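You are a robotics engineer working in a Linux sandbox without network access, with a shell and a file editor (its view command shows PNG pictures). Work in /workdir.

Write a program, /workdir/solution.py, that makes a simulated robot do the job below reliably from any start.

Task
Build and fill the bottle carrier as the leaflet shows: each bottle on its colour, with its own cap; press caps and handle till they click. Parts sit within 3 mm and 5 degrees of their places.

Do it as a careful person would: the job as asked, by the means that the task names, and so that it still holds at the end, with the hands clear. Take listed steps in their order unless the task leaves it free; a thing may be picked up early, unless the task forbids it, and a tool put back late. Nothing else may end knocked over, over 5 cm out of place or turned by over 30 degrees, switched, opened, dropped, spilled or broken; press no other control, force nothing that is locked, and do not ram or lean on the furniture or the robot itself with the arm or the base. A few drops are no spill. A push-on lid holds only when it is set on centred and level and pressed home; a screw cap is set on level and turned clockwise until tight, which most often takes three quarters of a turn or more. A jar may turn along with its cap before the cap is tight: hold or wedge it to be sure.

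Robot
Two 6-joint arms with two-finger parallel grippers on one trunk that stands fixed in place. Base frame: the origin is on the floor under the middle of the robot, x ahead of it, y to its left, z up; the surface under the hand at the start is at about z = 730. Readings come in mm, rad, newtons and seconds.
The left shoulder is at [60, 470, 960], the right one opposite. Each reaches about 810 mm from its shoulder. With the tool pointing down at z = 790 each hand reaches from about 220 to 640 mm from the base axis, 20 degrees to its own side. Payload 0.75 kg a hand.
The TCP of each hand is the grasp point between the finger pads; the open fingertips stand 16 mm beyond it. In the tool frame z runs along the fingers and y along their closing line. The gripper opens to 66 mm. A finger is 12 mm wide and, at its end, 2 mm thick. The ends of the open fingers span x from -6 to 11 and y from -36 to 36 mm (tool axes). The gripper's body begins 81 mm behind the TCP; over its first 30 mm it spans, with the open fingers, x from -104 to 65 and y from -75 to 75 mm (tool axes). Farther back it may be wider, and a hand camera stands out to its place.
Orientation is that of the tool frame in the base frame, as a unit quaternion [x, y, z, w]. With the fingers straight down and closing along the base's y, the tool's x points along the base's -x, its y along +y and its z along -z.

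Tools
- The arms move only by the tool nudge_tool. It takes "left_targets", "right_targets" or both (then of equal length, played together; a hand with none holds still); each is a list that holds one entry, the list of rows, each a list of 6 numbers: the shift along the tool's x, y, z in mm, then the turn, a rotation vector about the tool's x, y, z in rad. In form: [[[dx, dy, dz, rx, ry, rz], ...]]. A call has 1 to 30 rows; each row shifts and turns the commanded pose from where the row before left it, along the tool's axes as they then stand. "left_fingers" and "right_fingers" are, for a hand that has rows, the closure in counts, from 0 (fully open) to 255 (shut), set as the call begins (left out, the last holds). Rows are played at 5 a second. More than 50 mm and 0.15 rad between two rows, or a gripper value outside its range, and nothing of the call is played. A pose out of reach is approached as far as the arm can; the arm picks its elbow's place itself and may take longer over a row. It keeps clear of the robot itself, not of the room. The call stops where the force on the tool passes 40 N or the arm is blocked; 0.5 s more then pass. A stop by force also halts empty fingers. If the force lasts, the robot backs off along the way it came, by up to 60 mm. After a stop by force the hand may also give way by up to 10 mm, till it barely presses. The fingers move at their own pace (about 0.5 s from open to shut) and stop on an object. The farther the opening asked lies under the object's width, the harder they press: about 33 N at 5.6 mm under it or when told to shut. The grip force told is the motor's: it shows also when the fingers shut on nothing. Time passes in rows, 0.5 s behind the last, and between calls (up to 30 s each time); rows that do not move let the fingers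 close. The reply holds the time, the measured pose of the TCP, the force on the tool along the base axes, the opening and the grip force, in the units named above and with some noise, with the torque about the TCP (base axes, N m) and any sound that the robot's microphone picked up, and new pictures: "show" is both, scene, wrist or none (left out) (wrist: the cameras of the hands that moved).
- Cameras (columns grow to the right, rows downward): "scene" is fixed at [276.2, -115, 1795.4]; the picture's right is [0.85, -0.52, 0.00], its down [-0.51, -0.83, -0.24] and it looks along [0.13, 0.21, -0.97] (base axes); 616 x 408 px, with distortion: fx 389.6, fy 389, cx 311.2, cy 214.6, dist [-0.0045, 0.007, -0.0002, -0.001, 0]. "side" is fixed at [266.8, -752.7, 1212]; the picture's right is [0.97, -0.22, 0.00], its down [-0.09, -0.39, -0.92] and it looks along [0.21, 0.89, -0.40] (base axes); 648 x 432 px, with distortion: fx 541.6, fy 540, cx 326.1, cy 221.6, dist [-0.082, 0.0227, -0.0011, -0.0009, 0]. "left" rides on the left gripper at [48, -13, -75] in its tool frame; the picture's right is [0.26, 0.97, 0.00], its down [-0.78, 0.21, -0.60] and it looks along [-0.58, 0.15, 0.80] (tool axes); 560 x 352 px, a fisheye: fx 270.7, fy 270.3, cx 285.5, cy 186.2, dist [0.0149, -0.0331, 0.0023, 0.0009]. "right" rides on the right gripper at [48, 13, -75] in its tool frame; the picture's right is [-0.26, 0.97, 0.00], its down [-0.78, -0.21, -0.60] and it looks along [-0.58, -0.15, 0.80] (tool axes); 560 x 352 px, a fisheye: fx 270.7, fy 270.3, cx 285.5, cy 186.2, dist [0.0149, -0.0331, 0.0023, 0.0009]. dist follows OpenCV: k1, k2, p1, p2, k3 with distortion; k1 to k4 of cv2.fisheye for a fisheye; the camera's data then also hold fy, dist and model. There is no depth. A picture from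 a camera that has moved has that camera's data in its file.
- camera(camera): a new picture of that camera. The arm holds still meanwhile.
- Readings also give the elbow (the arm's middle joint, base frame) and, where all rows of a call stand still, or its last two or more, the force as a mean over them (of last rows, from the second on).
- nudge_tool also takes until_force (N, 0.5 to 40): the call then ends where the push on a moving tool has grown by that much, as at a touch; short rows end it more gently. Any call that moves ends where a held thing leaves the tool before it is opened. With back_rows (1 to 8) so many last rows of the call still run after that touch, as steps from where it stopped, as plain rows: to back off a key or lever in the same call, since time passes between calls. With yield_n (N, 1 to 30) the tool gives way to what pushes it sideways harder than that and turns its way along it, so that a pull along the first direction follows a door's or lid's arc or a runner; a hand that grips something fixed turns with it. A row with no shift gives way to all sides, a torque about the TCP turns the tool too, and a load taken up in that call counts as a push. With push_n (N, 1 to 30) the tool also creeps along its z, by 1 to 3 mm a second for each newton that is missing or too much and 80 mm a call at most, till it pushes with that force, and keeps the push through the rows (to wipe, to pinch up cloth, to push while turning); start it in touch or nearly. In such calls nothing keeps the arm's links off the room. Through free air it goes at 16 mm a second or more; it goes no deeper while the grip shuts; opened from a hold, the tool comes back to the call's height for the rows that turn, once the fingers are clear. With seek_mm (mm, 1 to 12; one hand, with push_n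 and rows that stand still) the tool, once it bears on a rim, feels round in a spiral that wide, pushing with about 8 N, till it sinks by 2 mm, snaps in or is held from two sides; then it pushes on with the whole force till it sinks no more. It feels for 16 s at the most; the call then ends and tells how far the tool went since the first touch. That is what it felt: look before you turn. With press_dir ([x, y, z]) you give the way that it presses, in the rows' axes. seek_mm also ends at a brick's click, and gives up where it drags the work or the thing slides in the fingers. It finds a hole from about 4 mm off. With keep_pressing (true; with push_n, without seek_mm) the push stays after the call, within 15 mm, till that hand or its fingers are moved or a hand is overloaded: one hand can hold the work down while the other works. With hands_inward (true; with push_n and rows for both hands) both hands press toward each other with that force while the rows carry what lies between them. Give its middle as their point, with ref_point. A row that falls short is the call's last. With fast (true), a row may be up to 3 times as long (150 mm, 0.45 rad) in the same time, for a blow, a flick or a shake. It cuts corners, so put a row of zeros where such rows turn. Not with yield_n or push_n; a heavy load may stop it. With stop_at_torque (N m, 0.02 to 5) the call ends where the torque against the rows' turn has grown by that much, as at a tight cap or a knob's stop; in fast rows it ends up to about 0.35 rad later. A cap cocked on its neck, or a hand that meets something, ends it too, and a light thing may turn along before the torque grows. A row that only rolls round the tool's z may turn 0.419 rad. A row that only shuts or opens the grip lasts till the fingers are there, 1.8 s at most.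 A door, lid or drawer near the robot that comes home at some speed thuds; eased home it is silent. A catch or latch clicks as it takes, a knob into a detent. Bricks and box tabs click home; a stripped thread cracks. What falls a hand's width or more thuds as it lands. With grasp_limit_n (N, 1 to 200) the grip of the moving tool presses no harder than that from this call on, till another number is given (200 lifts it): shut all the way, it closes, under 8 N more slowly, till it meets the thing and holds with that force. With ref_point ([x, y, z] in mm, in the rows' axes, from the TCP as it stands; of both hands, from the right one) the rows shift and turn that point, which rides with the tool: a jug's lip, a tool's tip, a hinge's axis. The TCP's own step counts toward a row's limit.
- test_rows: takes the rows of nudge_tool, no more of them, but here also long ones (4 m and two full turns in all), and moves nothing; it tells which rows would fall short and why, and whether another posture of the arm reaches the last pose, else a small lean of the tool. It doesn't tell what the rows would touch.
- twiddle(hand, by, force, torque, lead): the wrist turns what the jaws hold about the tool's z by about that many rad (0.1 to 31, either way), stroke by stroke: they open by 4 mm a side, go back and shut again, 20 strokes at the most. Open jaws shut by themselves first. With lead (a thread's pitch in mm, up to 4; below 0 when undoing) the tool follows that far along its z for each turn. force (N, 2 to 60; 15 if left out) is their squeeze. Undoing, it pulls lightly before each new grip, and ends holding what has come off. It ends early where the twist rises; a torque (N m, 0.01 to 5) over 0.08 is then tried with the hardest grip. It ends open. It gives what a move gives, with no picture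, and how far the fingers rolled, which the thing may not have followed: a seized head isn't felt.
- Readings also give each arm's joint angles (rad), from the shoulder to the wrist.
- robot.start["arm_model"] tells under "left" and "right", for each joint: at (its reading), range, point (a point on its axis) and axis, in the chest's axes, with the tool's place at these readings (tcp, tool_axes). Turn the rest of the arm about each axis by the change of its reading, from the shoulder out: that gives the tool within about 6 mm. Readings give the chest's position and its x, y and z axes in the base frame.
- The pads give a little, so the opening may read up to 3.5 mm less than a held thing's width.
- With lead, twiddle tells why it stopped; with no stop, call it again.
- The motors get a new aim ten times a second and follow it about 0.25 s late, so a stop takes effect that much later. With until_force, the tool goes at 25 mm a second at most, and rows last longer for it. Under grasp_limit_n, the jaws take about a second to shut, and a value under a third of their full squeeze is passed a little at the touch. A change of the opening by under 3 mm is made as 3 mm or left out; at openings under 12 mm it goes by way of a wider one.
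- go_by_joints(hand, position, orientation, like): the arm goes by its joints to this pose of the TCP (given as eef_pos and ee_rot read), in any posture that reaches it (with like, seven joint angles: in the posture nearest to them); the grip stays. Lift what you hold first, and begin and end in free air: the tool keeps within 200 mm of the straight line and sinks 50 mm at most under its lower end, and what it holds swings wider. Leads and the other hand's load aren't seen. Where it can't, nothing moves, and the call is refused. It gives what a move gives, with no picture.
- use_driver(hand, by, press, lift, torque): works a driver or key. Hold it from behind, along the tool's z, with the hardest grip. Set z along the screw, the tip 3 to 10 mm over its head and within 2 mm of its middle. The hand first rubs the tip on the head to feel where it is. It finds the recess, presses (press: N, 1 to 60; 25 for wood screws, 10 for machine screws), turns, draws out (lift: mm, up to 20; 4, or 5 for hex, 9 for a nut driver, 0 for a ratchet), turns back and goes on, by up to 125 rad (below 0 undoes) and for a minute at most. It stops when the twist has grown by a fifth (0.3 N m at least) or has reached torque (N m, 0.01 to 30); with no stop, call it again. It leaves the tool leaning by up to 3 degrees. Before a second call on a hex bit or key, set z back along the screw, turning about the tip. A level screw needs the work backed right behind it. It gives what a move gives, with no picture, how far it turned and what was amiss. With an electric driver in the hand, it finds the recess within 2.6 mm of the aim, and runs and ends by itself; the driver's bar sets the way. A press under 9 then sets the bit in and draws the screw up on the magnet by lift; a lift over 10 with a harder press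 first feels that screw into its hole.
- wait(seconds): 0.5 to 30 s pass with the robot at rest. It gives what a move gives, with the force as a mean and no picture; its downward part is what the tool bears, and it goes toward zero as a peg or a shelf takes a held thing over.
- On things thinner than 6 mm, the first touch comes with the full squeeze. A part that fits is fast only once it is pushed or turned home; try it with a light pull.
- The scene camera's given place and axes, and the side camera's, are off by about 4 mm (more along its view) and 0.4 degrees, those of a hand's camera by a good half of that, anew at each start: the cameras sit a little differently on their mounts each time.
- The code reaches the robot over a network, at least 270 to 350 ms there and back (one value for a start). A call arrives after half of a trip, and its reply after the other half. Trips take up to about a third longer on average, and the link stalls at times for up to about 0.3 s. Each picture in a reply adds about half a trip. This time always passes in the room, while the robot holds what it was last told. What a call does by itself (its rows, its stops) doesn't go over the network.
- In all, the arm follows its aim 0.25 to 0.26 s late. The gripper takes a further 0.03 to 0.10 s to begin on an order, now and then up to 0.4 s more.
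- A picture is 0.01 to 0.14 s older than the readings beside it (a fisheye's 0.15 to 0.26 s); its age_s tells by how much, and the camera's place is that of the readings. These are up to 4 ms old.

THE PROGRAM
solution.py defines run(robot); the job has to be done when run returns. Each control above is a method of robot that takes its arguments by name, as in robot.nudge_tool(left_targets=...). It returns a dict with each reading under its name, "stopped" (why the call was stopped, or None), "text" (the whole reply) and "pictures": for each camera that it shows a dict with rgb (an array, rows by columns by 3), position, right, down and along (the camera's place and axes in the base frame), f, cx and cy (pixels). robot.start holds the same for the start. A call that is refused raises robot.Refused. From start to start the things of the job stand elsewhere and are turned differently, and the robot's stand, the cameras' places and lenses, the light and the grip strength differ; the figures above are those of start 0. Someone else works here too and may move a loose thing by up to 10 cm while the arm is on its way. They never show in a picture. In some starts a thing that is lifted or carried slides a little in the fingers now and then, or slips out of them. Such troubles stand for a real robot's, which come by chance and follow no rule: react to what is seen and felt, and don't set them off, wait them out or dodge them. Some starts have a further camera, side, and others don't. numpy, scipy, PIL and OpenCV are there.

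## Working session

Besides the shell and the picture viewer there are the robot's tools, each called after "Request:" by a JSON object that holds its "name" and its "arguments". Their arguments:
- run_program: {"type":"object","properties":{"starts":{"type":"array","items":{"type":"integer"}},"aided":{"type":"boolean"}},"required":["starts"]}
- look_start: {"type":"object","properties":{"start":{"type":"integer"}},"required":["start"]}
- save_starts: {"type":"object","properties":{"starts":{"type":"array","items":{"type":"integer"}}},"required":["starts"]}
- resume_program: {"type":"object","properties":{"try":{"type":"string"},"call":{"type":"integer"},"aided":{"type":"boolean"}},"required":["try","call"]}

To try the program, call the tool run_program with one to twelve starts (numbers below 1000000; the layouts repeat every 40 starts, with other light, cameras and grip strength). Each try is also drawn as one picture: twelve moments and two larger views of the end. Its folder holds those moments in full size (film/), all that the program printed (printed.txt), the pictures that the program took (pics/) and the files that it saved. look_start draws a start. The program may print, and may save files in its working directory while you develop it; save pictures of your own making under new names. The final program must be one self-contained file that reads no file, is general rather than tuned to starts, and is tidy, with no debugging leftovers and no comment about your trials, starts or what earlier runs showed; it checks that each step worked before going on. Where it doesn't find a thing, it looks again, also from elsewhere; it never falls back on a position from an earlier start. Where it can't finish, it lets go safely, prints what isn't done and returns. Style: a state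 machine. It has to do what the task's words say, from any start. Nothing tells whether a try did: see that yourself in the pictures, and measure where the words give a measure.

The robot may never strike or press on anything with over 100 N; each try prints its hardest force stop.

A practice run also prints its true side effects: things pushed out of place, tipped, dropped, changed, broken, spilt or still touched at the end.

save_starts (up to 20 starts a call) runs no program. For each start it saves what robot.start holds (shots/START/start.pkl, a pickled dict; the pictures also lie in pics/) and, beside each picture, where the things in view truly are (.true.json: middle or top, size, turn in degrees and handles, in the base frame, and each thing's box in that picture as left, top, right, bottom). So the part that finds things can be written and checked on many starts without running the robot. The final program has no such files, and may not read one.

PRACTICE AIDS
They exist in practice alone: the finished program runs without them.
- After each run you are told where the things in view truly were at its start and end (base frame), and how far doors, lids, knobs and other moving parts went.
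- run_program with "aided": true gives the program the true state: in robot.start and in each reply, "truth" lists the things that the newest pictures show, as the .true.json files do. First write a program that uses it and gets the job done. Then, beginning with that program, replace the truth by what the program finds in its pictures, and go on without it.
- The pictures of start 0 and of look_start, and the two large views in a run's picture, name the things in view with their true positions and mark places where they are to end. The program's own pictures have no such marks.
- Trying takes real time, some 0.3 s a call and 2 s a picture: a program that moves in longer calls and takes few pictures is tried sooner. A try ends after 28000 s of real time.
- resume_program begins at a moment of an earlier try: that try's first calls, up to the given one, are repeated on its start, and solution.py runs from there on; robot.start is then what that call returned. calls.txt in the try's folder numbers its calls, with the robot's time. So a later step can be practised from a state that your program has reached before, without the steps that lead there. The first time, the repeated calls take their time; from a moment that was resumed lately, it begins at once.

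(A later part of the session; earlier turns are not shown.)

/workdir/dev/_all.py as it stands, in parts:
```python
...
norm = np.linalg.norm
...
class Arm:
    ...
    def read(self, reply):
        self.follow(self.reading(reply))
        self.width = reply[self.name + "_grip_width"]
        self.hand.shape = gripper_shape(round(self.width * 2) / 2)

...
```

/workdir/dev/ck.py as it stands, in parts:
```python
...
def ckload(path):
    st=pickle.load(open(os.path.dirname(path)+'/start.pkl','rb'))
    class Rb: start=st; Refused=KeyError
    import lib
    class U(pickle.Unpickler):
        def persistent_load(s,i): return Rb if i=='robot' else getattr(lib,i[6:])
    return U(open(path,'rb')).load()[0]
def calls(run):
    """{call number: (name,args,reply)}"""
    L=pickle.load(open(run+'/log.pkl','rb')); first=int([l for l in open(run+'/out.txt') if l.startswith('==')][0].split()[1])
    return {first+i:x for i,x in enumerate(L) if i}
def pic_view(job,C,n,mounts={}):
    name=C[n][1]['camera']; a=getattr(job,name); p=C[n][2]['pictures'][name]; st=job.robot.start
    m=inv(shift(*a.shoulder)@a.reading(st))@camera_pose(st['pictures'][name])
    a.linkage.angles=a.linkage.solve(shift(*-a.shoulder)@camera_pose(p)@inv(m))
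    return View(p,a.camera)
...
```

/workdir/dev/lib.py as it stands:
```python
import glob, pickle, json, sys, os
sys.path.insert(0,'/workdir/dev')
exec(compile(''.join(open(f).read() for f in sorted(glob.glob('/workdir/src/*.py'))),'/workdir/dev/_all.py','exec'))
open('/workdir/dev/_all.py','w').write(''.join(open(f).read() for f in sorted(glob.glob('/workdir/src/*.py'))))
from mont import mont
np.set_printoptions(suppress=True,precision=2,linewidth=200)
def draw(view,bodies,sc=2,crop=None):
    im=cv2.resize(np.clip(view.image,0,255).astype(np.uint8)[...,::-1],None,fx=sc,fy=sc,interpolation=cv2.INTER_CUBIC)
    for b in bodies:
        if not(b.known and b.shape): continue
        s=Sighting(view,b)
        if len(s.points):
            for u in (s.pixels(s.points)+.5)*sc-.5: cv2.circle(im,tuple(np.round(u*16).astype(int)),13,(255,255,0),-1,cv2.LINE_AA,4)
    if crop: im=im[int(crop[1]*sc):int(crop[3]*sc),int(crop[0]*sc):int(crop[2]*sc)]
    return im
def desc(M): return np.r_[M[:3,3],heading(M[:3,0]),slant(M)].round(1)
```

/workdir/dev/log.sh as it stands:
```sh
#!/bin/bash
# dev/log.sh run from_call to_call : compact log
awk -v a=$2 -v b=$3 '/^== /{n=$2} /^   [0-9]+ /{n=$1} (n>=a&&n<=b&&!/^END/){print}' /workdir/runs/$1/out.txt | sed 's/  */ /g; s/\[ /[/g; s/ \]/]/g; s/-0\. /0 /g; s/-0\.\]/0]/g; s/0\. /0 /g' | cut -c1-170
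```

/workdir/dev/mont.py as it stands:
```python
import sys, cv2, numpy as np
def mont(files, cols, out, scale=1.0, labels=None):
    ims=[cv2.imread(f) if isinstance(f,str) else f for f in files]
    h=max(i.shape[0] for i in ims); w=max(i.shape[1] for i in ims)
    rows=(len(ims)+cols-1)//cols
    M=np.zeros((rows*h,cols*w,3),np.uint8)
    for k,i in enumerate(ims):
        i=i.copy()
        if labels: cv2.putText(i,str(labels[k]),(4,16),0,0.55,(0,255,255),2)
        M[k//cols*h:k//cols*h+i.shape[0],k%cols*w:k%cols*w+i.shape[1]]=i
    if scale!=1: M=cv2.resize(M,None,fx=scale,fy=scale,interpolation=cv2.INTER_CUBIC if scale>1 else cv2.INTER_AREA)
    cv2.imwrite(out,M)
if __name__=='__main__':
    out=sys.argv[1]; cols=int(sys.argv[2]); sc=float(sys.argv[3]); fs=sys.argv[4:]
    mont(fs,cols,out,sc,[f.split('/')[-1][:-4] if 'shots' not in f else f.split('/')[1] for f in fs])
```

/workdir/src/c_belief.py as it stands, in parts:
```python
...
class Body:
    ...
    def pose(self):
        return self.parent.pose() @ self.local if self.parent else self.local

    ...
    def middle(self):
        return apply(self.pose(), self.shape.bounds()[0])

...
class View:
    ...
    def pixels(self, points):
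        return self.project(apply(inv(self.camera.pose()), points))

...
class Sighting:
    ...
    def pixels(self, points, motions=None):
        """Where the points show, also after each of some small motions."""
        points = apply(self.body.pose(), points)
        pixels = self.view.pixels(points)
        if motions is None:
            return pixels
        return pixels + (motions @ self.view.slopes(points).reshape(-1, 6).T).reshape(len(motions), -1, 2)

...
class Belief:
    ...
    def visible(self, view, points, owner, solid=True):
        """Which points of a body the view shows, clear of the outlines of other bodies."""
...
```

```bash
cd /workdir; cat > dev/ov.sh <<'EOF'
#!/bin/bash
# ov.sh run from to [cols scale]
cd /workdir/dev; f=$(ls ../runs/$1/ov/*.jpg | awk -F/ -v a=$2 -v b=$3 '{n=substr($NF,1,4)+0; if(n>=a&&n<=b)print}'); python mont.py /tmp/m.png ${4:-3} ${5:-0.62} $f
EOF
chmod +x dev/ov.sh; dev/log.sh 029_start30 76 112 | grep -v "obs \(carrier\|short\|name\|handle\|[a-z]* cap\|[a-z]* bottle\)" | cut -c1-170; dev/ov.sh 029_start30 81 111
```

```text
== 80 recover long divider t=202 real=187 cpu=18
 81 r t204 to [408. -132. 965.] err [-2.3 0.4 -2.7] 0.5d F [-1. 1. -3.] 
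== 81 locate long divider t=204 real=188 cpu=18
 82 r t209 to [381. -171. 991.] err [-1. 1. -3.2] 0.4d F [-3. -3. -1.] 
 83 r fingers 0 w 65.7 F 0.1
 obs long divider 0084r q=0.68 [-1.1 -0.8 5.2 -3.4 3.8 -0.2]
 obs long divider 0084r q=0.58 [1.2 0.5 -1.1 0.2 -0.8 -0.1]
 obs long divider 0084r q=0.67 [-2.3 2.9 -4. -4.4 1.7 0.6]
 obs long divider 0084r q=0.70 [2.8 0.1 -3.8 -0.2 0.1 -0.1]
 obs long divider 0084r q=0.57 [-4.6 4.9 0.9 1.9 3.7 -0.3]
 obs long divider 0084r q=0.64 [-3. 2. 3. 1.9 0.9 0]
 obs long divider 0084r q=0.59 [-3.3 2.8 -1.6 -4. 4.9 0.4]
 obs long divider 0084r q=0.66 [3. 0 -3.5 0.6 0.7 -0.1]
 obs long divider 0084r q=0.65 [-2. 4.8 7.6 -2.8 1.7 -0.7]
 obs long divider 0084r q=0.66 [-2.4 0.4 2.7 0.4 0.7 0.2]
 obs long divider 0084r q=0.77 [-3.8 9. 2.8 -4.2 -2.3 0.7]
 obs long divider 0084r q=0.76 [0.6 0.1 -1.3 0 0 0.]
 obs long divider 0084r q=0.71 [-4.6 -8.1 -6.1 -5.4 6. -1.6]
 obs long divider 0084r q=0.74 [-3.7 0.2 -4.5 0.1 3. 0.]
 obs long divider 0084r q=0.71 [4.3 7.8 -6. 5.1 -5.8 -1.7]
 obs long divider 0084r q=0.73 [4.9 0.2 -4.6 0.2 -2.9 0.1]
 obs long divider 0084r q=0.72 [0.7 0 -1.2 0 0.2 0.]
 obs long divider 0084r q=0.76 [1.1 0 -1.5 0 0.4 0]
 85 r t234 to [300 -330 1000.] err [0.9 0.3 -0.1] 0.3d F [4. 3. 2.] 
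 86 l t240 to [192. 84. 954.] err [-0.6 -1.4 0.4] 0.5d F [-1. 3. -1.] 
 obs long divider 0087l q=0.72 [0.9 4.5 -1.1 5.3 0.2 -0.5]
 obs long divider 0087l q=0.67 [0.6 0 -1.1 0 0.1 0.]
 obs long divider 0087l q=0.71 [-0.9 -4.5 -1.1 -5.3 -0.4 -0.5]
 obs long divider 0087l q=0.67 [-0.3 0 -0.9 0 -0.2 0.]
 obs long divider 0087l q=0.65 [-3. -7.3 -4.8 -5.4 0.6 -0.6]
 obs long divider 0087l q=0.59 [-1.2 -0.1 -0.5 -0.1 -2.4 0]
 obs long divider 0087l q=0.67 [-0.2 7. -0.9 5.4 0.6 -0.5]
 obs long divider 0087l q=0.64 [-0.4 0 0.5 0 0.4 0]
 obs long divider 0087l q=0.69 [-1.5 -4.9 0.4 -5.3 1.6 -0.6]
 obs long divider 0087l q=0.70 [-0.3 0 0.1 0 0 0]
 obs long divider 0087l q=0.69 [0.4 5.2 -2.9 5.3 0.4 -0.5]
 obs long divider 0087l q=0.69 [-0.3 0 -0.7 0 0.5 0.]
 obs long divider 0087l q=0.73 [2. 7.2 -3.7 5.3 0 -0.5]
 obs long divider 0087l q=0.72 [0 0 -0.3 0 0 0.]
 obs long divider 0087l q=0.73 [-1. -7. 0 -5.3 1.1 -0.5]
 obs long divider 0087l q=0.73 [0.6 0 0.9 0 -0.1 0.]
 88 l t247 to [300 330 1000.] err [0.3 -0.4 0.] 0.2d F [3. -2. 0.] 
 89 r t251 to [425. -237. 971.] err [-0.5 0 -1.8] 0.5d F [-4. -2. -1.] 
 obs long divider 0090r q=0.55 [-1.5 6.8 -0.2 4.6 1.1 3.]
 obs long divider 0090r q=0.56 [-2.1 -0.7 1.4 -0.9 0.3 -0.1]
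 obs long divider 0090r q=0.48 [0.5 -7.4 -1.1 -5.2 -1. 3.]
 obs long divider 0090r q=0.56 [1. 1.2 1.1 1.5 -0.3 -0.3]
 obs long divider 0090r q=0.57 [0.7 12.7 -8.7 4.8 1.7 -3.8]
 obs long divider 0090r q=0.49 [-4.4 -1.6 1.2 -0.9 7.3 2.1]
 obs long divider 0090r q=0.45 REJ 
 obs long divider 0090r q=0.48 [-4.7 6. 6.1 -3.5 -2.2 1.8]
 obs long divider 0090r q=0.37 REJ 
 obs long divider 0090r q=0.74 [5.2 -9.4 5.5 -1.9 -5.1 2.3]
 obs long divider 0090r q=0.30 REJ 
 obs long divider 0090r q=0.74 [-6.3 9.2 6.4 1.8 5.4 2.3]
 obs long divider 0090r q=0.56 [-0.8 0.5 -3.1 2.1 3.5 -2.]
 obs long divider 0090r q=0.45 REJ 
 obs long divider 0090r q=0.51 [2.2 -0.1 -3.2 -1.8 -0.3 -2.]
 obs long divider 0090r q=0.46 [1.1 0.8 -1.3 -0.6 1.7 1.4]
 91 r t273 to [300 -330 1000.] err [-1.5 1. -0.4] 0.2d F [3. 2. 1.] 
 93 l t283 to [365. -38. 971.] err [-0.1 -0.1 -1.1] 0.3d F [-4. 8. -2.] 
 obs long divider 0094l q=0.56 [8.3 4.7 3.2 1.1 -4.9 1.5]
 obs long divider 0094l q=0.55 [5.7 0.5 4.9 0.5 -0.9 -0.3]
 obs long divider 0094l q=0.54 [-3.3 6. -1.6 4.2 4.2 -0.4]
 obs long divider 0094l q=0.55 [-0.9 0.1 -0.5 0.2 1.7 -0.1]
 obs long divider 0094l q=0.52 [8.7 -6.6 8.6 1.2 -4.5 1.1]
 obs long divider 0094l q=0.51 [5.1 -0.4 4.1 0 -1.7 -0.1]
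 obs long divider 0094l q=0.71 [-7.1 -6.2 -7.2 -3.5 -1.6 0.4]
 obs long divider 0094l q=0.77 [-2.4 0 -2.5 0 -0.8 0]
 obs long divider 0094l q=0.89 [1.5 7.8 -7.1 0 5.7 2.6]
 obs long divider 0094l q=0.91 [-1.9 -7.8 -5. -0.1 -3.5 2.6]
 obs long divider 0094l q=0.54 [-9. 7. -5.4 0.3 2.6 -8.9]
 obs long divider 0094l q=0.49 [-2.7 -1.5 -3.6 -1.2 1.4 -1.3]
 obs long divider 0094l q=0.55 [4.8 4.5 10 0.6 -1.5 10.1]
 obs long divider 0094l q=0.52 [2.3 0.1 3.4 0.2 0 0]
 obs long divider 0094l q=0.76 [-1.7 0 -1.8 0 -0.4 0]
 obs long divider 0094l q=0.77 [-2. 0 -2.1 0 -0.5 0]
 96 l t308 to [300 330 1000.] err [2. 2.1 0.5] 0.3d F [3. -2. 1.] 
 97 r t312 to [177. -283. 959.] err [0.1 1.2 0.4] 0.3d F [1. 3. 2.] 
 obs long divider 0098r q=0.63 [3.1 1.9 4.1 10.3 -1.2 -0.7]
 obs long divider 0098r q=0.62 [-0.1 0 -0.1 0.1 0 0.]
 obs long divider 0098r q=0.65 [-3.8 -1.8 4.8 -10.4 1.3 -0.7]
 obs long divider 0098r q=0.62 [0.1 0 -0.2 0 0 0]
 obs long divider 0098r q=0.31 REJ 
 obs long divider 0098r q=0.34 REJ 
 obs long divider 0098r q=0.31 REJ 
 obs long divider 0098r q=0.32 REJ 
 obs long divider 0098r q=0.74 [-1.4 -4.4 3.2 -10.3 0.9 -0.6]
 obs long divider 0098r q=0.74 [-0.1 0 0.4 0 0.1 0]
 obs long divider 0098r q=0.74 [1.3 4.4 2.8 10.3 -0.7 -0.6]
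 obs long divider 0098r q=0.74 [0.1 0 0.6 0 0 0.]
 obs long divider 0098r q=0.63 [2.8 1.3 6.3 10.3 -1. -0.7]
 obs long divider 0098r q=0.63 [0.3 0.1 0.3 0.1 -0.2 0.]
 obs long divider 0098r q=0.63 [-2.7 -1.3 6.3 -10.3 1.1 -0.7]
 obs long divider 0098r q=0.63 [-0.4 -0.1 0.5 -0.1 0.2 0.]
 99 r t319 to [300 -330 1000.] err [-1.5 1.2 0.] 0.2d F [-2. -1. -1.] 
 100 l t324 to [466. 326. 990.] err [-0.4 -0.6 0.9] 0.4d F [-4. 2. -2.] 
 obs long divider 0101l q=0.81 [-3. 5.1 -3.9 1.6 -1.8 -2.]
 obs long divider 0101l q=0.82 [-1.2 -0.2 -0.5 -0.3 1.3 0.]
 obs long divider 0101l q=0.87 [3.4 -4.4 -3.1 -1. 1.5 -2.]
 obs long divider 0101l q=0.81 [0.9 -0.6 -1.3 -0.5 -1.1 0.]
 obs long divider 0101l q=0.78 [6.5 5. 8.6 8.4 -6.6 4.3]
 obs long divider 0101l q=0.80 [8.9 0.1 5.7 0 -1.7 0]
 obs long divider 0101l q=0.85 [-15.4 -4.1 19.4 -8.3 11.4 3.9]
 obs long divider 0101l q=0.87 [-10.2 -0.1 5.2 -0.2 2.1 -0.1]
 obs long divider 0101l q=0.71 [1.8 -8.4 -4.8 -14.7 1.1 -0.2]
 obs long divider 0101l q=0.75 [2.3 0.2 -5.2 -0.1 -0.4 0]
 obs long divider 0101l q=0.69 [-2.1 7.2 5.1 14.7 0.6 0.2]
 obs long divider 0101l q=0.70 [0.3 0.3 5.7 0.1 -1.3 0.]
 obs long divider 0101l q=0.61 [-4.6 -8.1 -3.5 -10.3 2.3 -5.]
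 obs long divider 0101l q=0.62 [3.6 -0.9 1.1 1.1 -3.8 -2.]
 obs long divider 0101l q=0.64 [-5.2 6. 1.5 6.5 -11.2 -2.5]
 obs long divider 0101l q=0.64 [1.3 -0.7 -2.2 -0.7 -0.7 -0.3]
 obs long divider 0101l q=0.86 [-3.3 0 2.3 0 -0.2 0]
 102 l t345 to [300 330 1000.] err [2.3 2.4 0.9] 0.3d F [3. -1. 1.] 
== 102 choose long divider t=345 real=375 cpu=89
== 102 grasp long divider t=345 real=375 cpu=89
 104 l fingers 146 w 27.9 F 0.0
 105 l t354 to [619. 251. 965.] err [-1.9 -1.2 0.7] 0.4d F [-5. 2. 0] 
 obs long divider 0106l q=0.54 [2.8 -0.4 -2.4 -0.7 -0.4 4.3]
 obs long divider 0106l q=0.54 [23. 0.8 -1.3 -0.7 0.2 4.2]
 obs long divider 0106l q=0.57 [34.7 1.9 9.8 -0.7 -0.2 4.1]
grasp: the long divider is not as it was seen
== 106 recover long divider t=354 real=383 cpu=90
== 106 locate long divider t=354 real=383 cpu=90
 107 l t358 to [610 266. 971.] err [1.1 -0.3 -0.7] 0.3d F [-8. 3. -2.] 
 108 l fingers 0 w 65.9 F 0.1
 obs long divider 0109l q=0.29 [1.8 0.5 -0.1 0.1 -0.5 0.2]
 obs long divider 0109l q=0.60 [-13.2 -4.5 8.1 -0.2 -3.2 0.8]
 obs long divider 0109l q=0.27 [6.5 0.8 -1.3 0 -1.1 0.9]
 obs long divider 0109l q=0.95 [5.8 2.4 -3.9 0.2 1.4 -0.4]
 obs long divider 0109l q=0.97 [3.4 0 -2.9 -0.1 -0.4 0]
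 obs long divider 0109l q=0.96 [1.3 2.1 3.2 -0.3 -4.3 0.4]
 obs long divider 0109l q=0.97 [-1.5 0 2.3 0 -0.7 0]
 obs long divider 0109l q=0.92 [6.6 2.6 -6.7 0.2 -0.2 -0.4]
 obs long divider 0109l q=0.92 [1.1 0 -5.1 0.1 1.2 0]
 obs long divider 0109l q=0.91 [-4.4 2.4 5.2 0.1 0.6 0.4]
 obs long divider 0109l q=0.91 [-1.3 0 3.3 -0.3 1.1 0]
 obs long divider 0109l q=0.91 [2.5 2.8 -0.5 0.3 -0.2 -0.3]
 obs long divider 0109l q=0.91 [1.5 0 -0.3 0 -0.7 0.]
 obs long divider 0109l q=0.93 [-3.3 2.6 5.6 -0.3 1.9 0.3]
 obs long divider 0109l q=0.88 [0.2 0 1.7 0.1 1.6 0.]
 obs long divider 0109l q=0.94 [-6.8 -0.9 7.3 0.2 6. -0.4]
 obs long divider 0109l q=0.94 [-3.5 0 2.8 0 1. 0.]
 obs long divider 0109l q=0.93 [2.2 -1.1 -10.7 -0.1 2.2 0.4]
 obs long divider 0109l q=0.96 [1.3 0 -4.7 -0.1 2.1 0.]
 obs long divider 0109l q=0.97 [2.3 0 -1.9 0 -0.3 0.]
 111 l t380 to [300 330 1000.] err [-1.5 -1.1 0.1] 0.6d F [2. -1. 0.] 
== 111 choose long divider t=380 real=424 cpu=101
choose: no room to take the long divider
== 111 recover long divider t=380 real=424 cpu=101
== 111 locate long divider t=380 real=424 cpu=101
 112 l t384 to [466. 326. 990.] err [-0.7 0.5 0.] 0.1d F [-4. 2. -2.] 
 obs long divider 0113l q=0.88 [1.9 6. -8.1 1.9 -0.7 -1.9]
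 obs long divider 0113l q=0.88 [0.1 0.3 -1.2 0.2 0.1 0.]
 obs long divider 0113l q=0.86 [-1.6 -6. -7.7 -2. 0.4 -1.9]
 obs long divider 0113l q=0.88 [0.2 0.1 -2.1 0.2 -0.7 0.]
 obs long divider 0113l q=0.62 [2.9 9.9 -0.8 10 -0.1 5.4]
 obs long divider 0113l q=0.64 [-0.2 0 -0.7 0 -0.1 0.1]
 obs long divider 0113l q=0.66 [-1. -4.2 1.5 -6.6 1.8 0.9]
 obs long divider 0113l q=0.63 [-1. -0.2 2. -0.2 -0.2 0.]
 obs long divider 0113l q=0.65 [-3. -6.2 -4. -8.4 1.1 -4.7]
 obs long divider 0113l q=0.64 [6.4 -1.7 2.9 1.4 -3.6 -3.4]
 obs long divider 0113l q=0.62 [2.2 5.4 -3. 7.3 -0.9 -4.9]
 obs long divider 0113l q=0.65 [1.3 1.3 -2.4 1.6 0.6 -0.4]
 obs long divider 0113l q=0.71 [-1.6 -0.6 1.8 -2.7 -2.6 -3.]
 obs long divider 0113l q=0.72 [0.6 -0.2 -0.3 -0.2 -0.7 -0.1]
 obs long divider 0113l q=0.71 [1.2 0.6 1.4 2.6 3. -3.]
 obs long divider 0113l q=0.72 [-0.5 0.2 -0.2 0.3 0.5 -0.1]
 obs long divider 0113l q=0.86 [-0.3 -0.1 -0.8 -0.1 0.6 0.]
```

View /tmp/m.png

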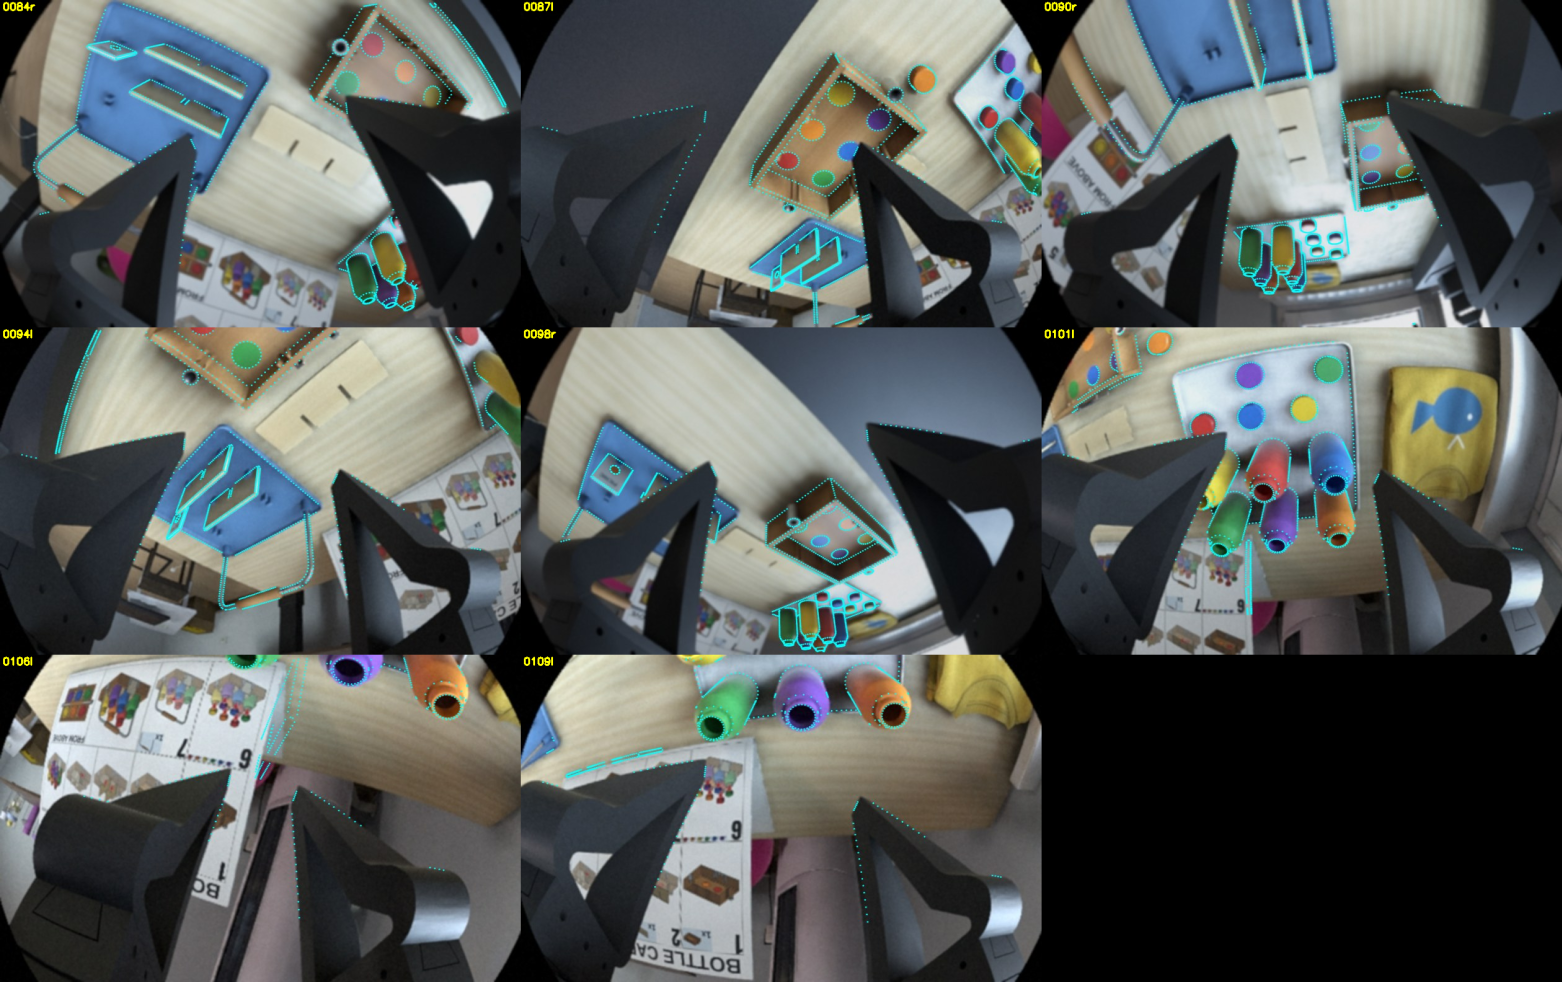

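```bash
cd /workdir; dev/log.sh 029_start27 90 126 | grep -v "obs \(carrier\|short\|name\|handle\|[a-z]* cap\|[a-z]* bottle\)" | cut -c1-170 | awk '!/ obs /||++n[$4]<4'; dev/ov.sh 029_start27 93 124
```

```text
== 92 recover long divider t=237 real=218 cpu=21
 93 r t239 to [443. -145. 983.] err [-0.4 0.5 -1.9] 0.5d F [0 0 -2.] 
== 93 locate long divider t=239 real=220 cpu=21
 94 r t244 to [419. -182. 985.] err [1.6 -1.1 0.5] 0.2d F [-4. -3. -2.] 
 95 r fingers 0 w 65.5 F 0.1
 obs long divider 0096r q=0.73 [-7.5 -4.6 -1.5 -3.1 6.9 -2.6]
 obs long divider 0096r q=0.74 [-0.6 2.4 1.7 2.4 1.7 0.]
 obs long divider 0096r q=0.71 [-1.6 -1.7 2.6 -0.1 7.2 2.8]
 97 r t266 to [300 -330 1000.] err [-0.1 1.8 1.8] 0.2d F [3. 2. 1.] 
== 97 choose long divider t=266 real=253 cpu=36
== 97 grasp long divider t=266 real=254 cpu=36
 99 l fingers 146 w 27.9 F 0.1
 101 l t278 to [601. 63. 852.] err [-1.9 0.1 -1.8] 0.6d F [-6. 4. 2.] 
 obs long divider 0102l q=0.57 [-1.8 1.5 -2. -0.2 -1.4 0.5]
 obs long divider 0102l q=0.45 [2.5 -0.6 0.7 -0.3 -1.8 2.8]
 obs long divider 0102l q=0.40 [3.7 -4.5 -2.8 -0.4 -4.8 5.9]
 103 l t280 to [619. 49. 804.] err [-1.1 0.2 -0.7] 0.4d F [-5. 2. 2.] 
 obs long divider 0104l q=0.83 [-0.4 0.3 5.1 -0.1 2.4 -0.5]
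 105 l t283 to [626. 43. 782.] err [-1.1 1.4 -2.1] 0.5d F [-5. 5. 2.] 
 106 l t284 to [626. 43. 782.] err [0.9 -0.8 0.7] 0.4d F [-6. 4. 3.] 
 107 l fingers 254 w 0.0 F 25.9
grasp: the fingers missed the long divider
== 107 recover long divider t=286 real=268 cpu=37
 108 l fingers 208 w 12.0 F 0.0
 109 l t289 to [629. 41. 855.] err [-2.6 2.1 -9.1] 1.3d F [2. -1. -4.] 
== 109 locate long divider t=289 real=271 cpu=37
 111 l t298 to [300 330 1000.] err [1.7 -0.4 -0.3] 0.2d F [3. -2. 1.] 
 112 l t303 to [464. 326. 991.] err [-0.7 -0.9 0.2] 0.4d F [-5. 1. -2.] 
 113 l fingers 0 w 66.0 F 0.1
 obs long divider 0114l q=0.77 [13.9 3.6 11. 10.6 -5.9 -0.3]
 obs long divider 0114l q=0.79 [6.8 0.1 4.1 0.1 -0.3 -0.1]
 obs long divider 0114l q=0.76 [-13.8 -3.6 10.9 -10.6 5.8 -0.3]
 115 l t324 to [300 330 1000.] err [0.6 -0.9 0.7] 0.7d F [4. -2. 1.] 
== 115 choose long divider t=324 real=324 cpu=51
== 115 grasp long divider t=324 real=324 cpu=51
 117 l fingers 146 w 27.9 F 0.0
 118 l t333 to [614. 223. 944.] err [-1.4 -0.1 -1.5] 0.4d F [-4. 2. 1.] 
 obs long divider 0119l q=0.62 [-3.8 3.8 -5.1 0.2 0.2 2.7]
 obs long divider 0119l q=0.60 [2.3 4.9 -4.4 0.3 -0.2 2.8]
 obs long divider 0119l q=0.61 [-21.6 3.7 0.6 -0.2 0.6 2.6]
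 120 l t336 to [630 204. 890.] err [-1.8 1.1 0] 0.5d F [-5. 2. 0.] 
 obs long divider 0121l q=0.57 [-4.2 0.9 -0.7 0.2 1.4 2.6]
 obs long divider 0121l q=0.64 [-10.5 0.9 2.3 0.1 1.4 2.3]
 obs long divider 0121l q=0.24 [-47.9 -6.1 9.7 -0.6 -0.2 -3.6]
 122 l t338 to [644. 193. 870.] err [-0.1 0.1 -2.2] 0.3d F [-5. 2. 2.] 
 123 l fingers 254 w 0.0 F 25.3
grasp: the fingers missed the long divider
== 123 recover long divider t=340 real=336 cpu=52
 124 l fingers 208 w 12.0 F 0.1
 125 l t343 to [644. 191. 940.] err [0 0.4 -0.6] 0.1d F [0 1. -2.] 
== 125 locate long divider t=343 real=338 cpu=52
 126 l t350 to [300 330 1000.] err [1.6 0.3 1.] 0.3d F [4. -2. 0.] 
```

View /tmp/m.png

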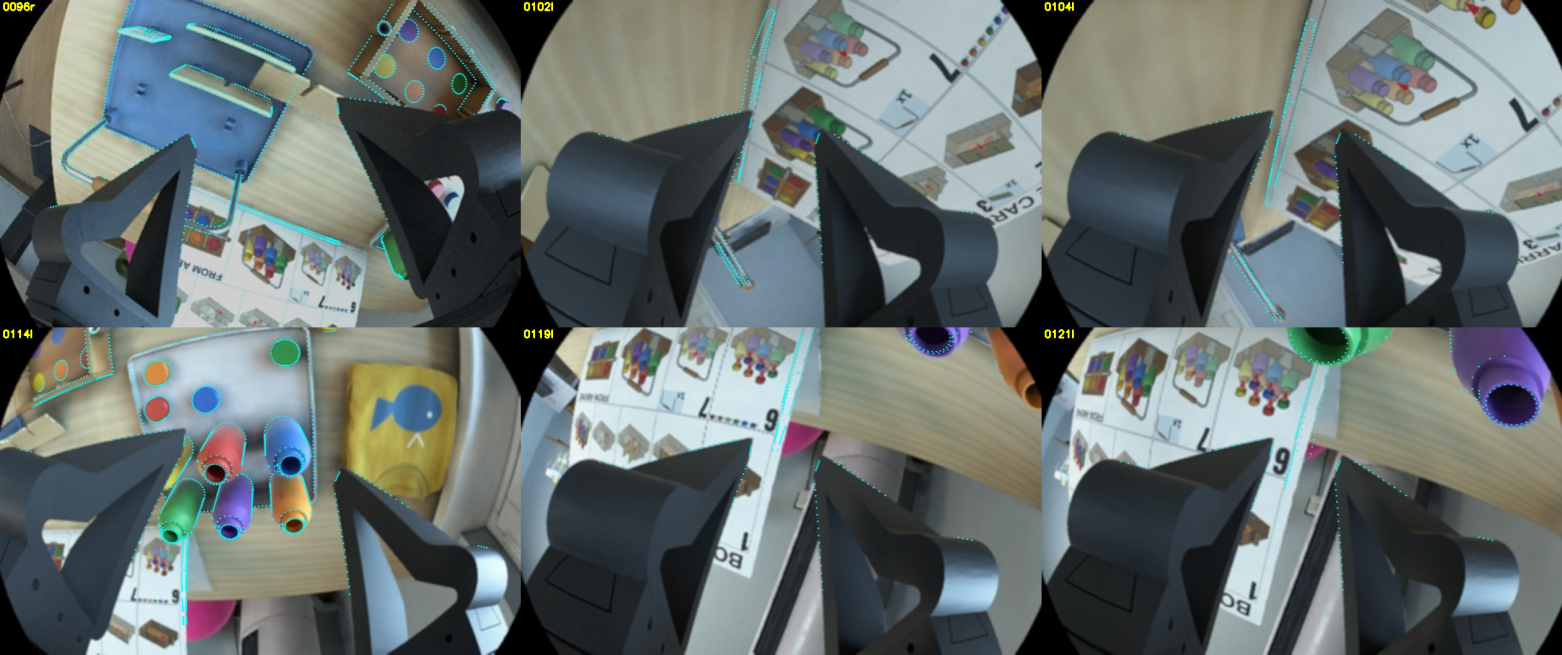

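```bash
cd /workdir/dev; r=../runs; f(){ ls $r/029_start$1/ov/*.jpg | awk -F/ -v a=$2 -v b=$3 '{n=substr($NF,1,4)+0; if(n>=a&&n<=b)print}' | head -${4:-3}; }; python mont.py /tmp/m.png 3 0.62 $(f 23 114 122) $(f 23 138 150) $(f 24 111 135) $(f 26 119 132) $(f 29 116 132); grep -h -A1 "TRUTH" $r/029_start{23,24,26,27,29,30}/out.txt | grep TRUTH | cut -c1-250
```

```text
   TRUTH [('short divider', [493.0, 61.0, 732.0], 90), ('short divider', [431.0, -186.0, 766.0], 0)]
   TRUTH [('short divider', [493.0, 61.0, 732.0], 90), ('short divider', [373.0, -188.0, 745.0], 91)]
   TRUTH [('short divider', [506.0, -146.0, 763.0], 74), ('short divider', [475.0, -139.0, 767.0], 5)]
   TRUTH [('short divider', [525.0, -108.0, 766.0], 0), ('short divider', [482.0, -109.0, 766.0], 0)]
   TRUTH [('short divider', [525.0, -108.0, 766.0], 0), ('short divider', [482.0, -110.0, 766.0], 0)]
   TRUTH [('long divider', [436.0, -96.0, 763.0], 46)]
   TRUTH [('short divider', [418.0, -120.0, 742.0], 109), ('short divider', [460.0, -235.0, 766.0], 0)]
   TRUTH [('long divider', [452.0, -42.0, 732.0], 90)]
```

View /tmp/m.png

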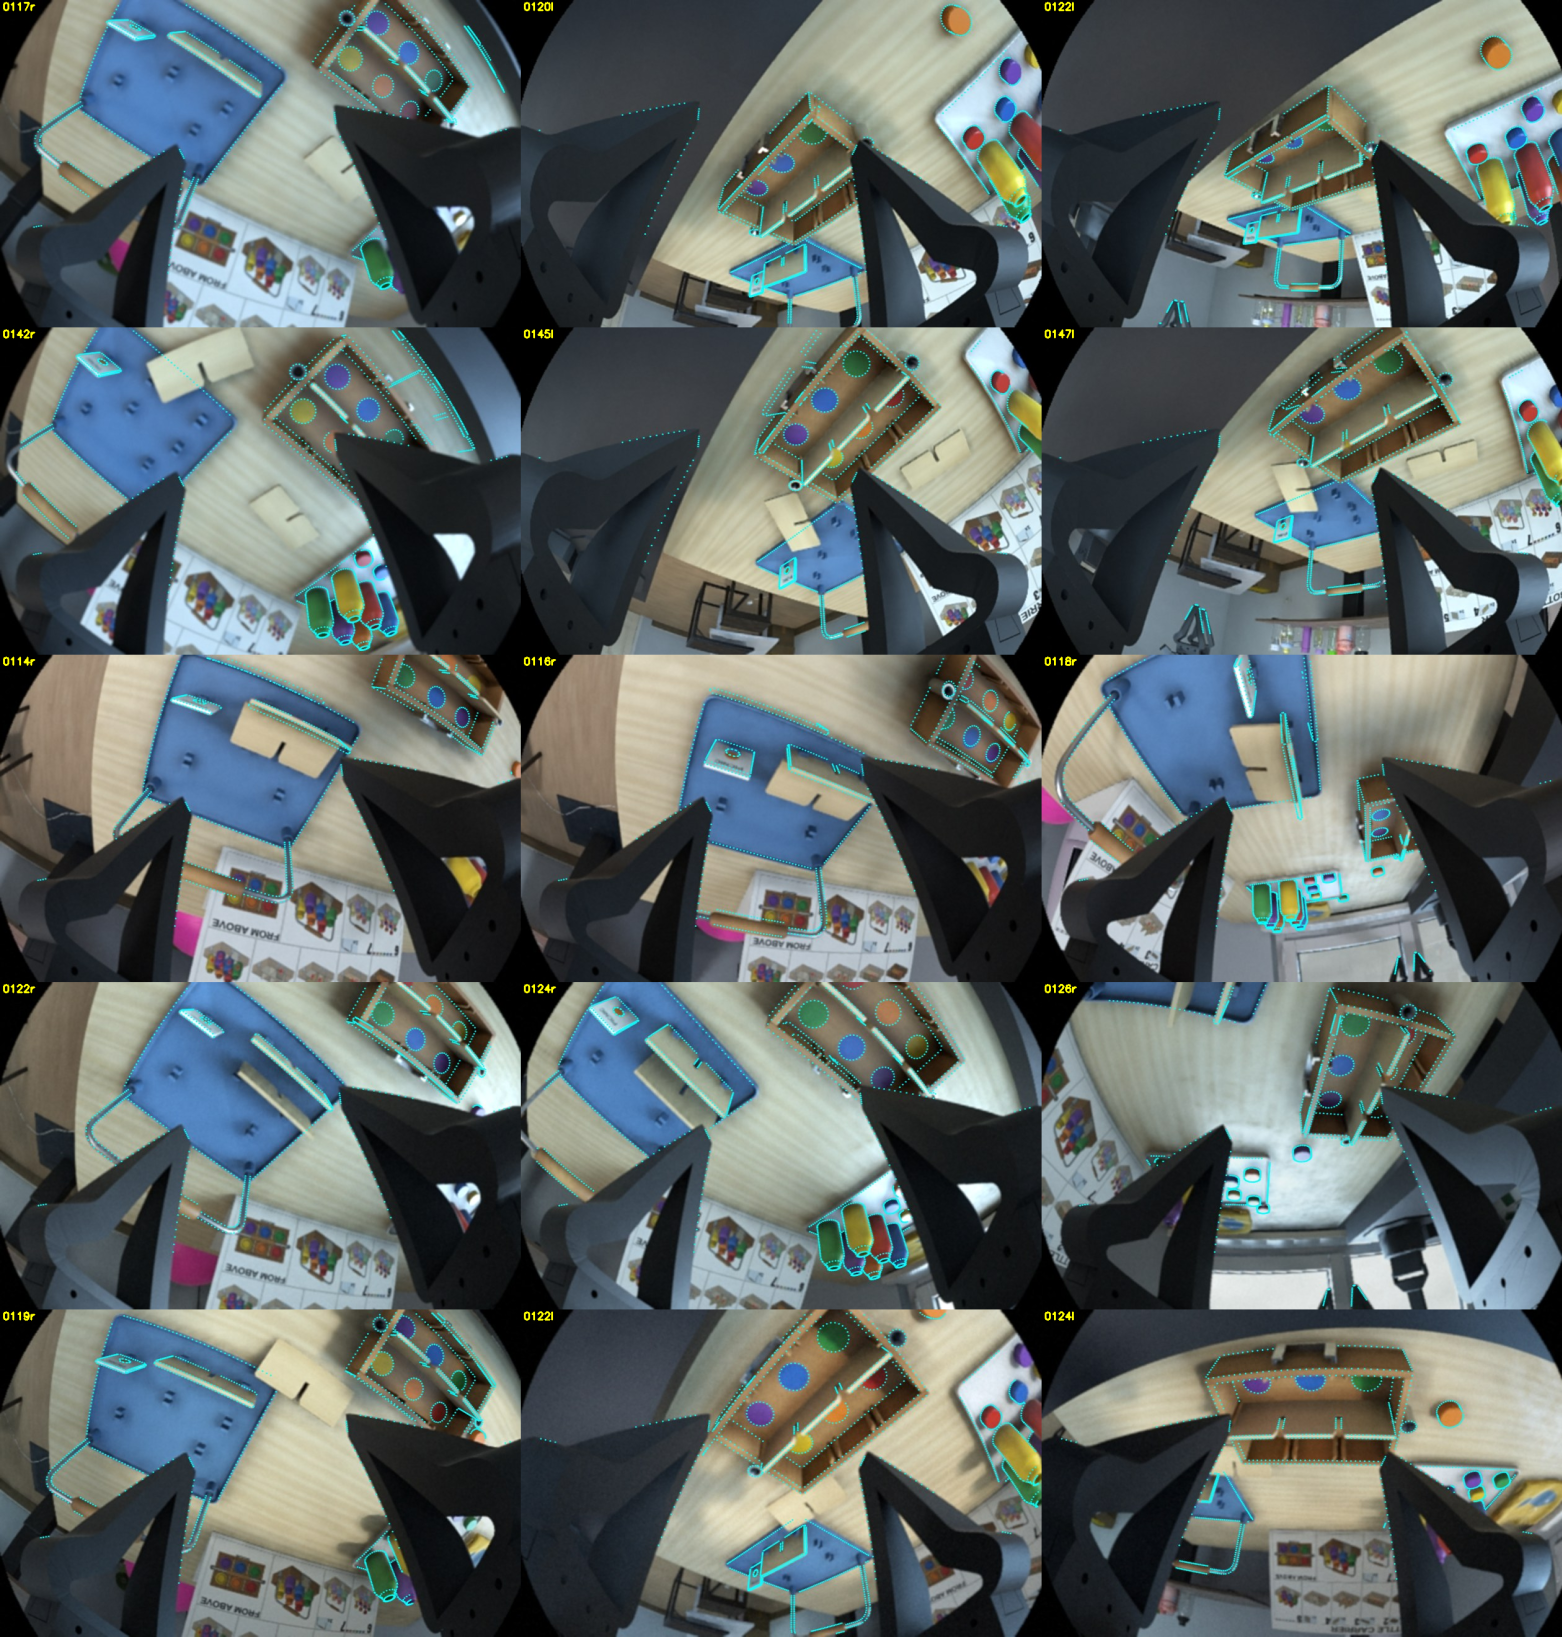

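```bash
cd /workdir/dev; cat > mkset.py <<'EOF'
"""collect far views of dropped parts: (run, ck, call, part index, truth centre)"""
from ck import *
import re
S=[]
for run in sorted(glob.glob('../runs/'+sys.argv[1]+'_start*')):
    C=calls(run); lines=open(run+'/out.txt').read().split('\n'); states=[(int(l.split()[1]),l.split()[2]) for l in lines if l.startswith('==')]
    for i,l in enumerate(lines):
        if l.startswith('EMULATED'):
            n0=next(int(x.split()[1]) for x in lines[i:] if x.startswith('==') and 'locate' in x)
            j=ckload(f'{run}/ck/{n0:04d}_locate.pkl'); p=j.part
            T=eval(next(x for x in lines[i:] if 'TRUTH' in x).split('TRUTH')[1])
            others=[q.middle() for q in j.parts if q is not p and q.known and q.name==p.name]
            if not T: continue
            c=np.array(max(T,key=lambda t:min([norm(o-t[1]) for o in others],default=0))[1])
            end=next((n for n,s in states if n>n0 and s in('carry','hand_over')),1e9)
            for n in sorted(C):
                if n0<n<end and C[n][0]=='camera':
                    st=[s for m,s in states if m<n][-1]
                    if st!='locate': continue
                    tt=[t for t in C[n][2].get('truth') or [] if all(w in t['name'] for w in p.name.split()) and norm(np.array(t['centre'])-c)<3]
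                    v=pic_view(j,C,n); px=v.pixels(c[None])
                    vis=bool(j.belief.visible(v,c[None]+[0,0,6],p)[0]); d=norm(v.camera.pose()[:3,3]-c)
                    if vis and tt and d<480: S.append((run,n0,n,p.name,c,tt[0]['tilt'],round(d)))
pickle.dump(S,open('set.pkl','wb'))
for s in S: print(s)
EOF
OMP_NUM_THREADS=1 python mkset.py 029
```

```text
('../runs/029_start23', 138, 142, 'short divider', array([ 373., -188.,  745.]), 91, 336)
('../runs/029_start23', 138, 145, 'short divider', array([ 373., -188.,  745.]), 91, 460)
('../runs/029_start23', 138, 169, 'short divider', array([ 373., -188.,  745.]), 91, 442)
('../runs/029_start23', 138, 171, 'short divider', array([ 373., -188.,  745.]), 91, 464)
('../runs/029_start23', 138, 197, 'short divider', array([ 373., -188.,  745.]), 91, 447)
('../runs/029_start23', 138, 204, 'short divider', array([ 373., -188.,  745.]), 91, 444)
('../runs/029_start23', 138, 211, 'short divider', array([ 373., -188.,  745.]), 91, 446)
('../runs/029_start24', 111, 114, 'short divider', array([ 506., -146.,  763.]), 74, 321)
('../runs/029_start24', 111, 118, 'short divider', array([ 506., -146.,  763.]), 74, 311)
('../runs/029_start25', 264, 270, 'purple bottle', array([475.,  88., 755.]), 90, 223)
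('../runs/029_start25', 264, 272, 'purple bottle', array([475.,  88., 755.]), 90, 337)
('../runs/029_start25', 264, 274, 'purple bottle', array([475.,  88., 755.]), 90, 221)
('../runs/029_start25', 264, 277, 'purple bottle', array([475.,  88., 755.]), 90, 401)
('../runs/029_start25', 264, 279, 'purple bottle', array([475.,  88., 755.]), 90, 220)
('../runs/029_start25', 264, 284, 'purple bottle', array([475.,  88., 755.]), 90, 367)
('../runs/029_start25', 264, 286, 'purple bottle', array([475.,  88., 755.]), 90, 214)
('../runs/029_start25', 264, 290, 'purple bottle', array([475.,  88., 755.]), 90, 213)
('../runs/029_start25', 264, 294, 'purple bottle', array([475.,  88., 755.]), 90, 390)
('../runs/029_start25', 264, 298, 'purple bottle', array([475.,  88., 755.]), 90, 213)
('../runs/029_start25', 264, 300, 'purple bottle', array([475.,  88., 755.]), 90, 211)
('../runs/029_start25', 388, 396, 'yellow bottle', array([535., 109., 755.]), 90, 218)
('../runs/029_start25', 388, 400, 'yellow bottle', array([535., 109., 755.]), 90, 369)
('../runs/029_start25', 388, 404, 'yellow bottle', array([535., 109., 755.]), 90, 219)
('../runs/029_start25', 388, 408, 'yellow bottle', array([535., 109., 755.]), 90, 351)
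('../runs/029_start25', 388, 410, 'yellow bottle', array([535., 109., 755.]), 90, 219)
('../runs/029_start25', 388, 412, 'yellow bottle', array([535., 109., 755.]), 90, 216)
('../runs/029_start26', 119, 122, 'short divider', array([ 525., -108.,  766.]), 0, 329)
('../runs/029_start26', 119, 124, 'short divider', array([ 525., -108.,  766.]), 0, 332)
('../runs/029_start26', 119, 135, 'short divider', array([ 525., -108.,  766.]), 0, 414)
('../runs/029_start26', 119, 146, 'short divider', array([ 525., -108.,  766.]), 0, 284)
('../runs/029_start26', 119, 157, 'short divider', array([ 525., -108.,  766.]), 0, 330)
('../runs/029_start26', 119, 164, 'short divider', array([ 525., -108.,  766.]), 0, 436)
('../runs/029_start26', 119, 169, 'short divider', array([ 525., -108.,  766.]), 0, 437)
('../runs/029_start26', 119, 174, 'short divider', array([ 525., -108.,  766.]), 0, 263)
('../runs/029_start26', 190, 199, 'short divider', array([ 525., -108.,  766.]), 0, 291)
('../runs/029_start26', 190, 201, 'short divider', array([ 525., -108.,  766.]), 0, 343)
('../runs/029_start26', 190, 205, 'short divider', array([ 525., -108.,  766.]), 0, 402)
('../runs/029_start26', 190, 209, 'short divider', array([ 525., -108.,  766.]), 0, 327)
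('../runs/029_start26', 190, 212, 'short divider', array([ 525., -108.,  766.]), 0, 370)
('../runs/029_start26', 190, 229, 'short divider', array([ 525., -108.,  766.]), 0, 309)
('../runs/029_start26', 190, 231, 'short divider', array([ 525., -108.,  766.]), 0, 314)
('../runs/029_start26', 190, 237, 'short divider', array([ 525., -108.,  766.]), 0, 388)
('../runs/029_start26', 190, 239, 'short divider', array([ 525., -108.,  766.]), 0, 401)
('../runs/029_start26', 190, 248, 'short divider', array([ 525., -108.,  766.]), 0, 434)
('../runs/029_start26', 190, 255, 'short divider', array([ 525., -108.,  766.]), 0, 478)
('../runs/029_start27', 93, 96, 'long divider', array([436., -96., 763.]), 46, 328)
('../runs/029_start28', 275, 278, 'orange bottle', array([380., 165., 754.]), 90, 316)
('../runs/029_start28', 275, 280, 'orange bottle', array([380., 165., 754.]), 90, 313)
('../runs/029_start28', 275, 282, 'orange bottle', array([380., 165., 754.]), 90, 214)
('../runs/029_start28', 275, 290, 'orange bottle', array([380., 165., 754.]), 90, 360)
('../runs/029_start28', 275, 292, 'orange bottle', array([380., 165., 754.]), 90, 211)
('../runs/029_start28', 275, 297, 'orange bottle', array([380., 165., 754.]), 90, 335)
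('../runs/029_start28', 275, 299, 'orange bottle', array([380., 165., 754.]), 90, 371)
('../runs/029_start28', 275, 303, 'orange bottle', array([380., 165., 754.]), 90, 394)
('../runs/029_start28', 275, 307, 'orange bottle', array([380., 165., 754.]), 90, 213)
('../runs/029_start28', 275, 309, 'orange bottle', array([380., 165., 754.]), 90, 211)
('../runs/029_start28', 404, 409, 'red bottle', array([502.,  17., 755.]), 90, 384)
('../runs/029_start28', 404, 415, 'red bottle', array([502.,  17., 755.]), 90, 211)
('../runs/029_start28', 404, 419, 'red bottle', array([502.,  17., 755.]), 90, 356)
('../runs/029_start28', 404, 423, 'red bottle', array([502.,  17., 755.]), 90, 370)
('../runs/029_start28', 404, 425, 'red bottle', array([502.,  17., 755.]), 90, 209)
('../runs/029_start28', 404, 427, 'red bottle', array([502.,  17., 755.]), 90, 209)
('../runs/029_start28', 562, 566, 'orange cap', array([334., 160., 738.]), 0, 338)
('../runs/029_start29', 116, 119, 'short divider', array([ 418., -120.,  742.]), 109, 336)
('../runs/029_start29', 116, 122, 'short divider', array([ 418., -120.,  742.]), 109, 401)
('../runs/029_start29', 116, 124, 'short divider', array([ 418., -120.,  742.]), 109, 420)
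('../runs/029_start29', 116, 127, 'short divider', array([ 418., -120.,  742.]), 109, 344)
('../runs/029_start29', 116, 131, 'short divider', array([ 418., -120.,  742.]), 109, 309)
('../runs/029_start29', 116, 140, 'short divider', array([ 418., -120.,  742.]), 109, 340)
('../runs/029_start29', 116, 153, 'short divider', array([ 418., -120.,  742.]), 109, 340)
('../runs/029_start29', 116, 164, 'short divider', array([ 418., -120.,  742.]), 109, 340)
('../runs/029_start30', 81, 94, 'long divider', array([452., -42., 732.]), 90, 333)
('../runs/029_start30', 81, 122, 'long divider', array([452., -42., 732.]), 90, 400)
('../runs/029_start30', 81, 124, 'long divider', array([452., -42., 732.]), 90, 410)
('../runs/029_start30', 81, 126, 'long divider', array([452., -42., 732.]), 90, 425)
('../runs/029_start30', 81, 134, 'long divider', array([452., -42., 732.]), 90, 372)
('../runs/029_start30', 81, 136, 'long divider', array([452., -42., 732.]), 90, 324)
('../runs/029_start30', 81, 138, 'long divider', array([452., -42., 732.]), 90, 419)
('../runs/029_start30', 81, 146, 'long divider', array([452., -42., 732.]), 90, 446)
('../runs/029_start30', 81, 179, 'long divider', array([452., -42., 732.]), 90, 479)
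```

```bash
cd /workdir; dev/log.sh 029_start28 275 309 | grep "obs orange bottle" | awk '{printf "%s%s ", ($4!=p?"\n"$4:""), " "$5; p=$4}' | sed 's/q=//g'; dev/ov.sh 029_start28 275 309 4 0.47
```

```text
0278l 0.31  0.31  0.35  0.21  0.20  0.49  0.59  0.63  0.64  0.51  0.43  0.60  0.52  0.47  0.48  0.41  0.39  0.36  0.34 
0280l 0.55  0.25  0.35  0.62  0.59  0.29  0.32  0.88  0.88  0.43  0.42  0.48  0.45  0.59  0.58  0.63  0.60  0.34  0.46  0.88 
0282l 0.63  0.67  0.36  0.37  0.29  0.35  0.47  0.49  0.42  0.45  0.60  0.62  0.34  0.40  0.47  0.44 
0286r 0.37  0.39  0.61  0.33  0.33  0.46  0.44  0.35  0.37  0.38  0.65  0.34  0.44  0.46  0.53  0.54  0.60  0.57  0.55 
0290l 0.57  0.47  0.37  0.72  0.67  0.33  0.38  0.49  0.51  0.50  0.54  0.79  0.78  0.47  0.44  0.58  0.60  0.98  0.96  0.96 
0292l 0.27  0.32  0.76  0.74  0.39  0.29  0.40  0.39  0.47  0.50  0.49  0.43  0.22  0.23  0.36  0.37 
0297l 0.28  0.23  0.26  0.74  0.74  0.60  0.61  0.30  0.35  0.61  0.60  0.34  0.36  0.49  0.47  0.53  0.50  0.51  0.55 
0299l 0.36  0.34  0.33  0.55  0.60  0.58  0.59  0.54  0.48  0.55  0.47  0.51  0.51  0.60  0.55  0.57  0.67  0.51  0.52 
0303r 0.46  0.48  0.46  0.61  0.62  0.51  0.55  0.37  0.44  0.57  0.54  0.53  0.52  0.54  0.56  0.87  0.83  0.40  0.45  0.84 
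0307l 0.41  0.40  0.61  0.75  0.40  0.38  0.42  0.46  0.34  0.33  0.34  0.35  0.36  0.36  0.39  0.42 
0309l 0.77  0.77  0.77 
```

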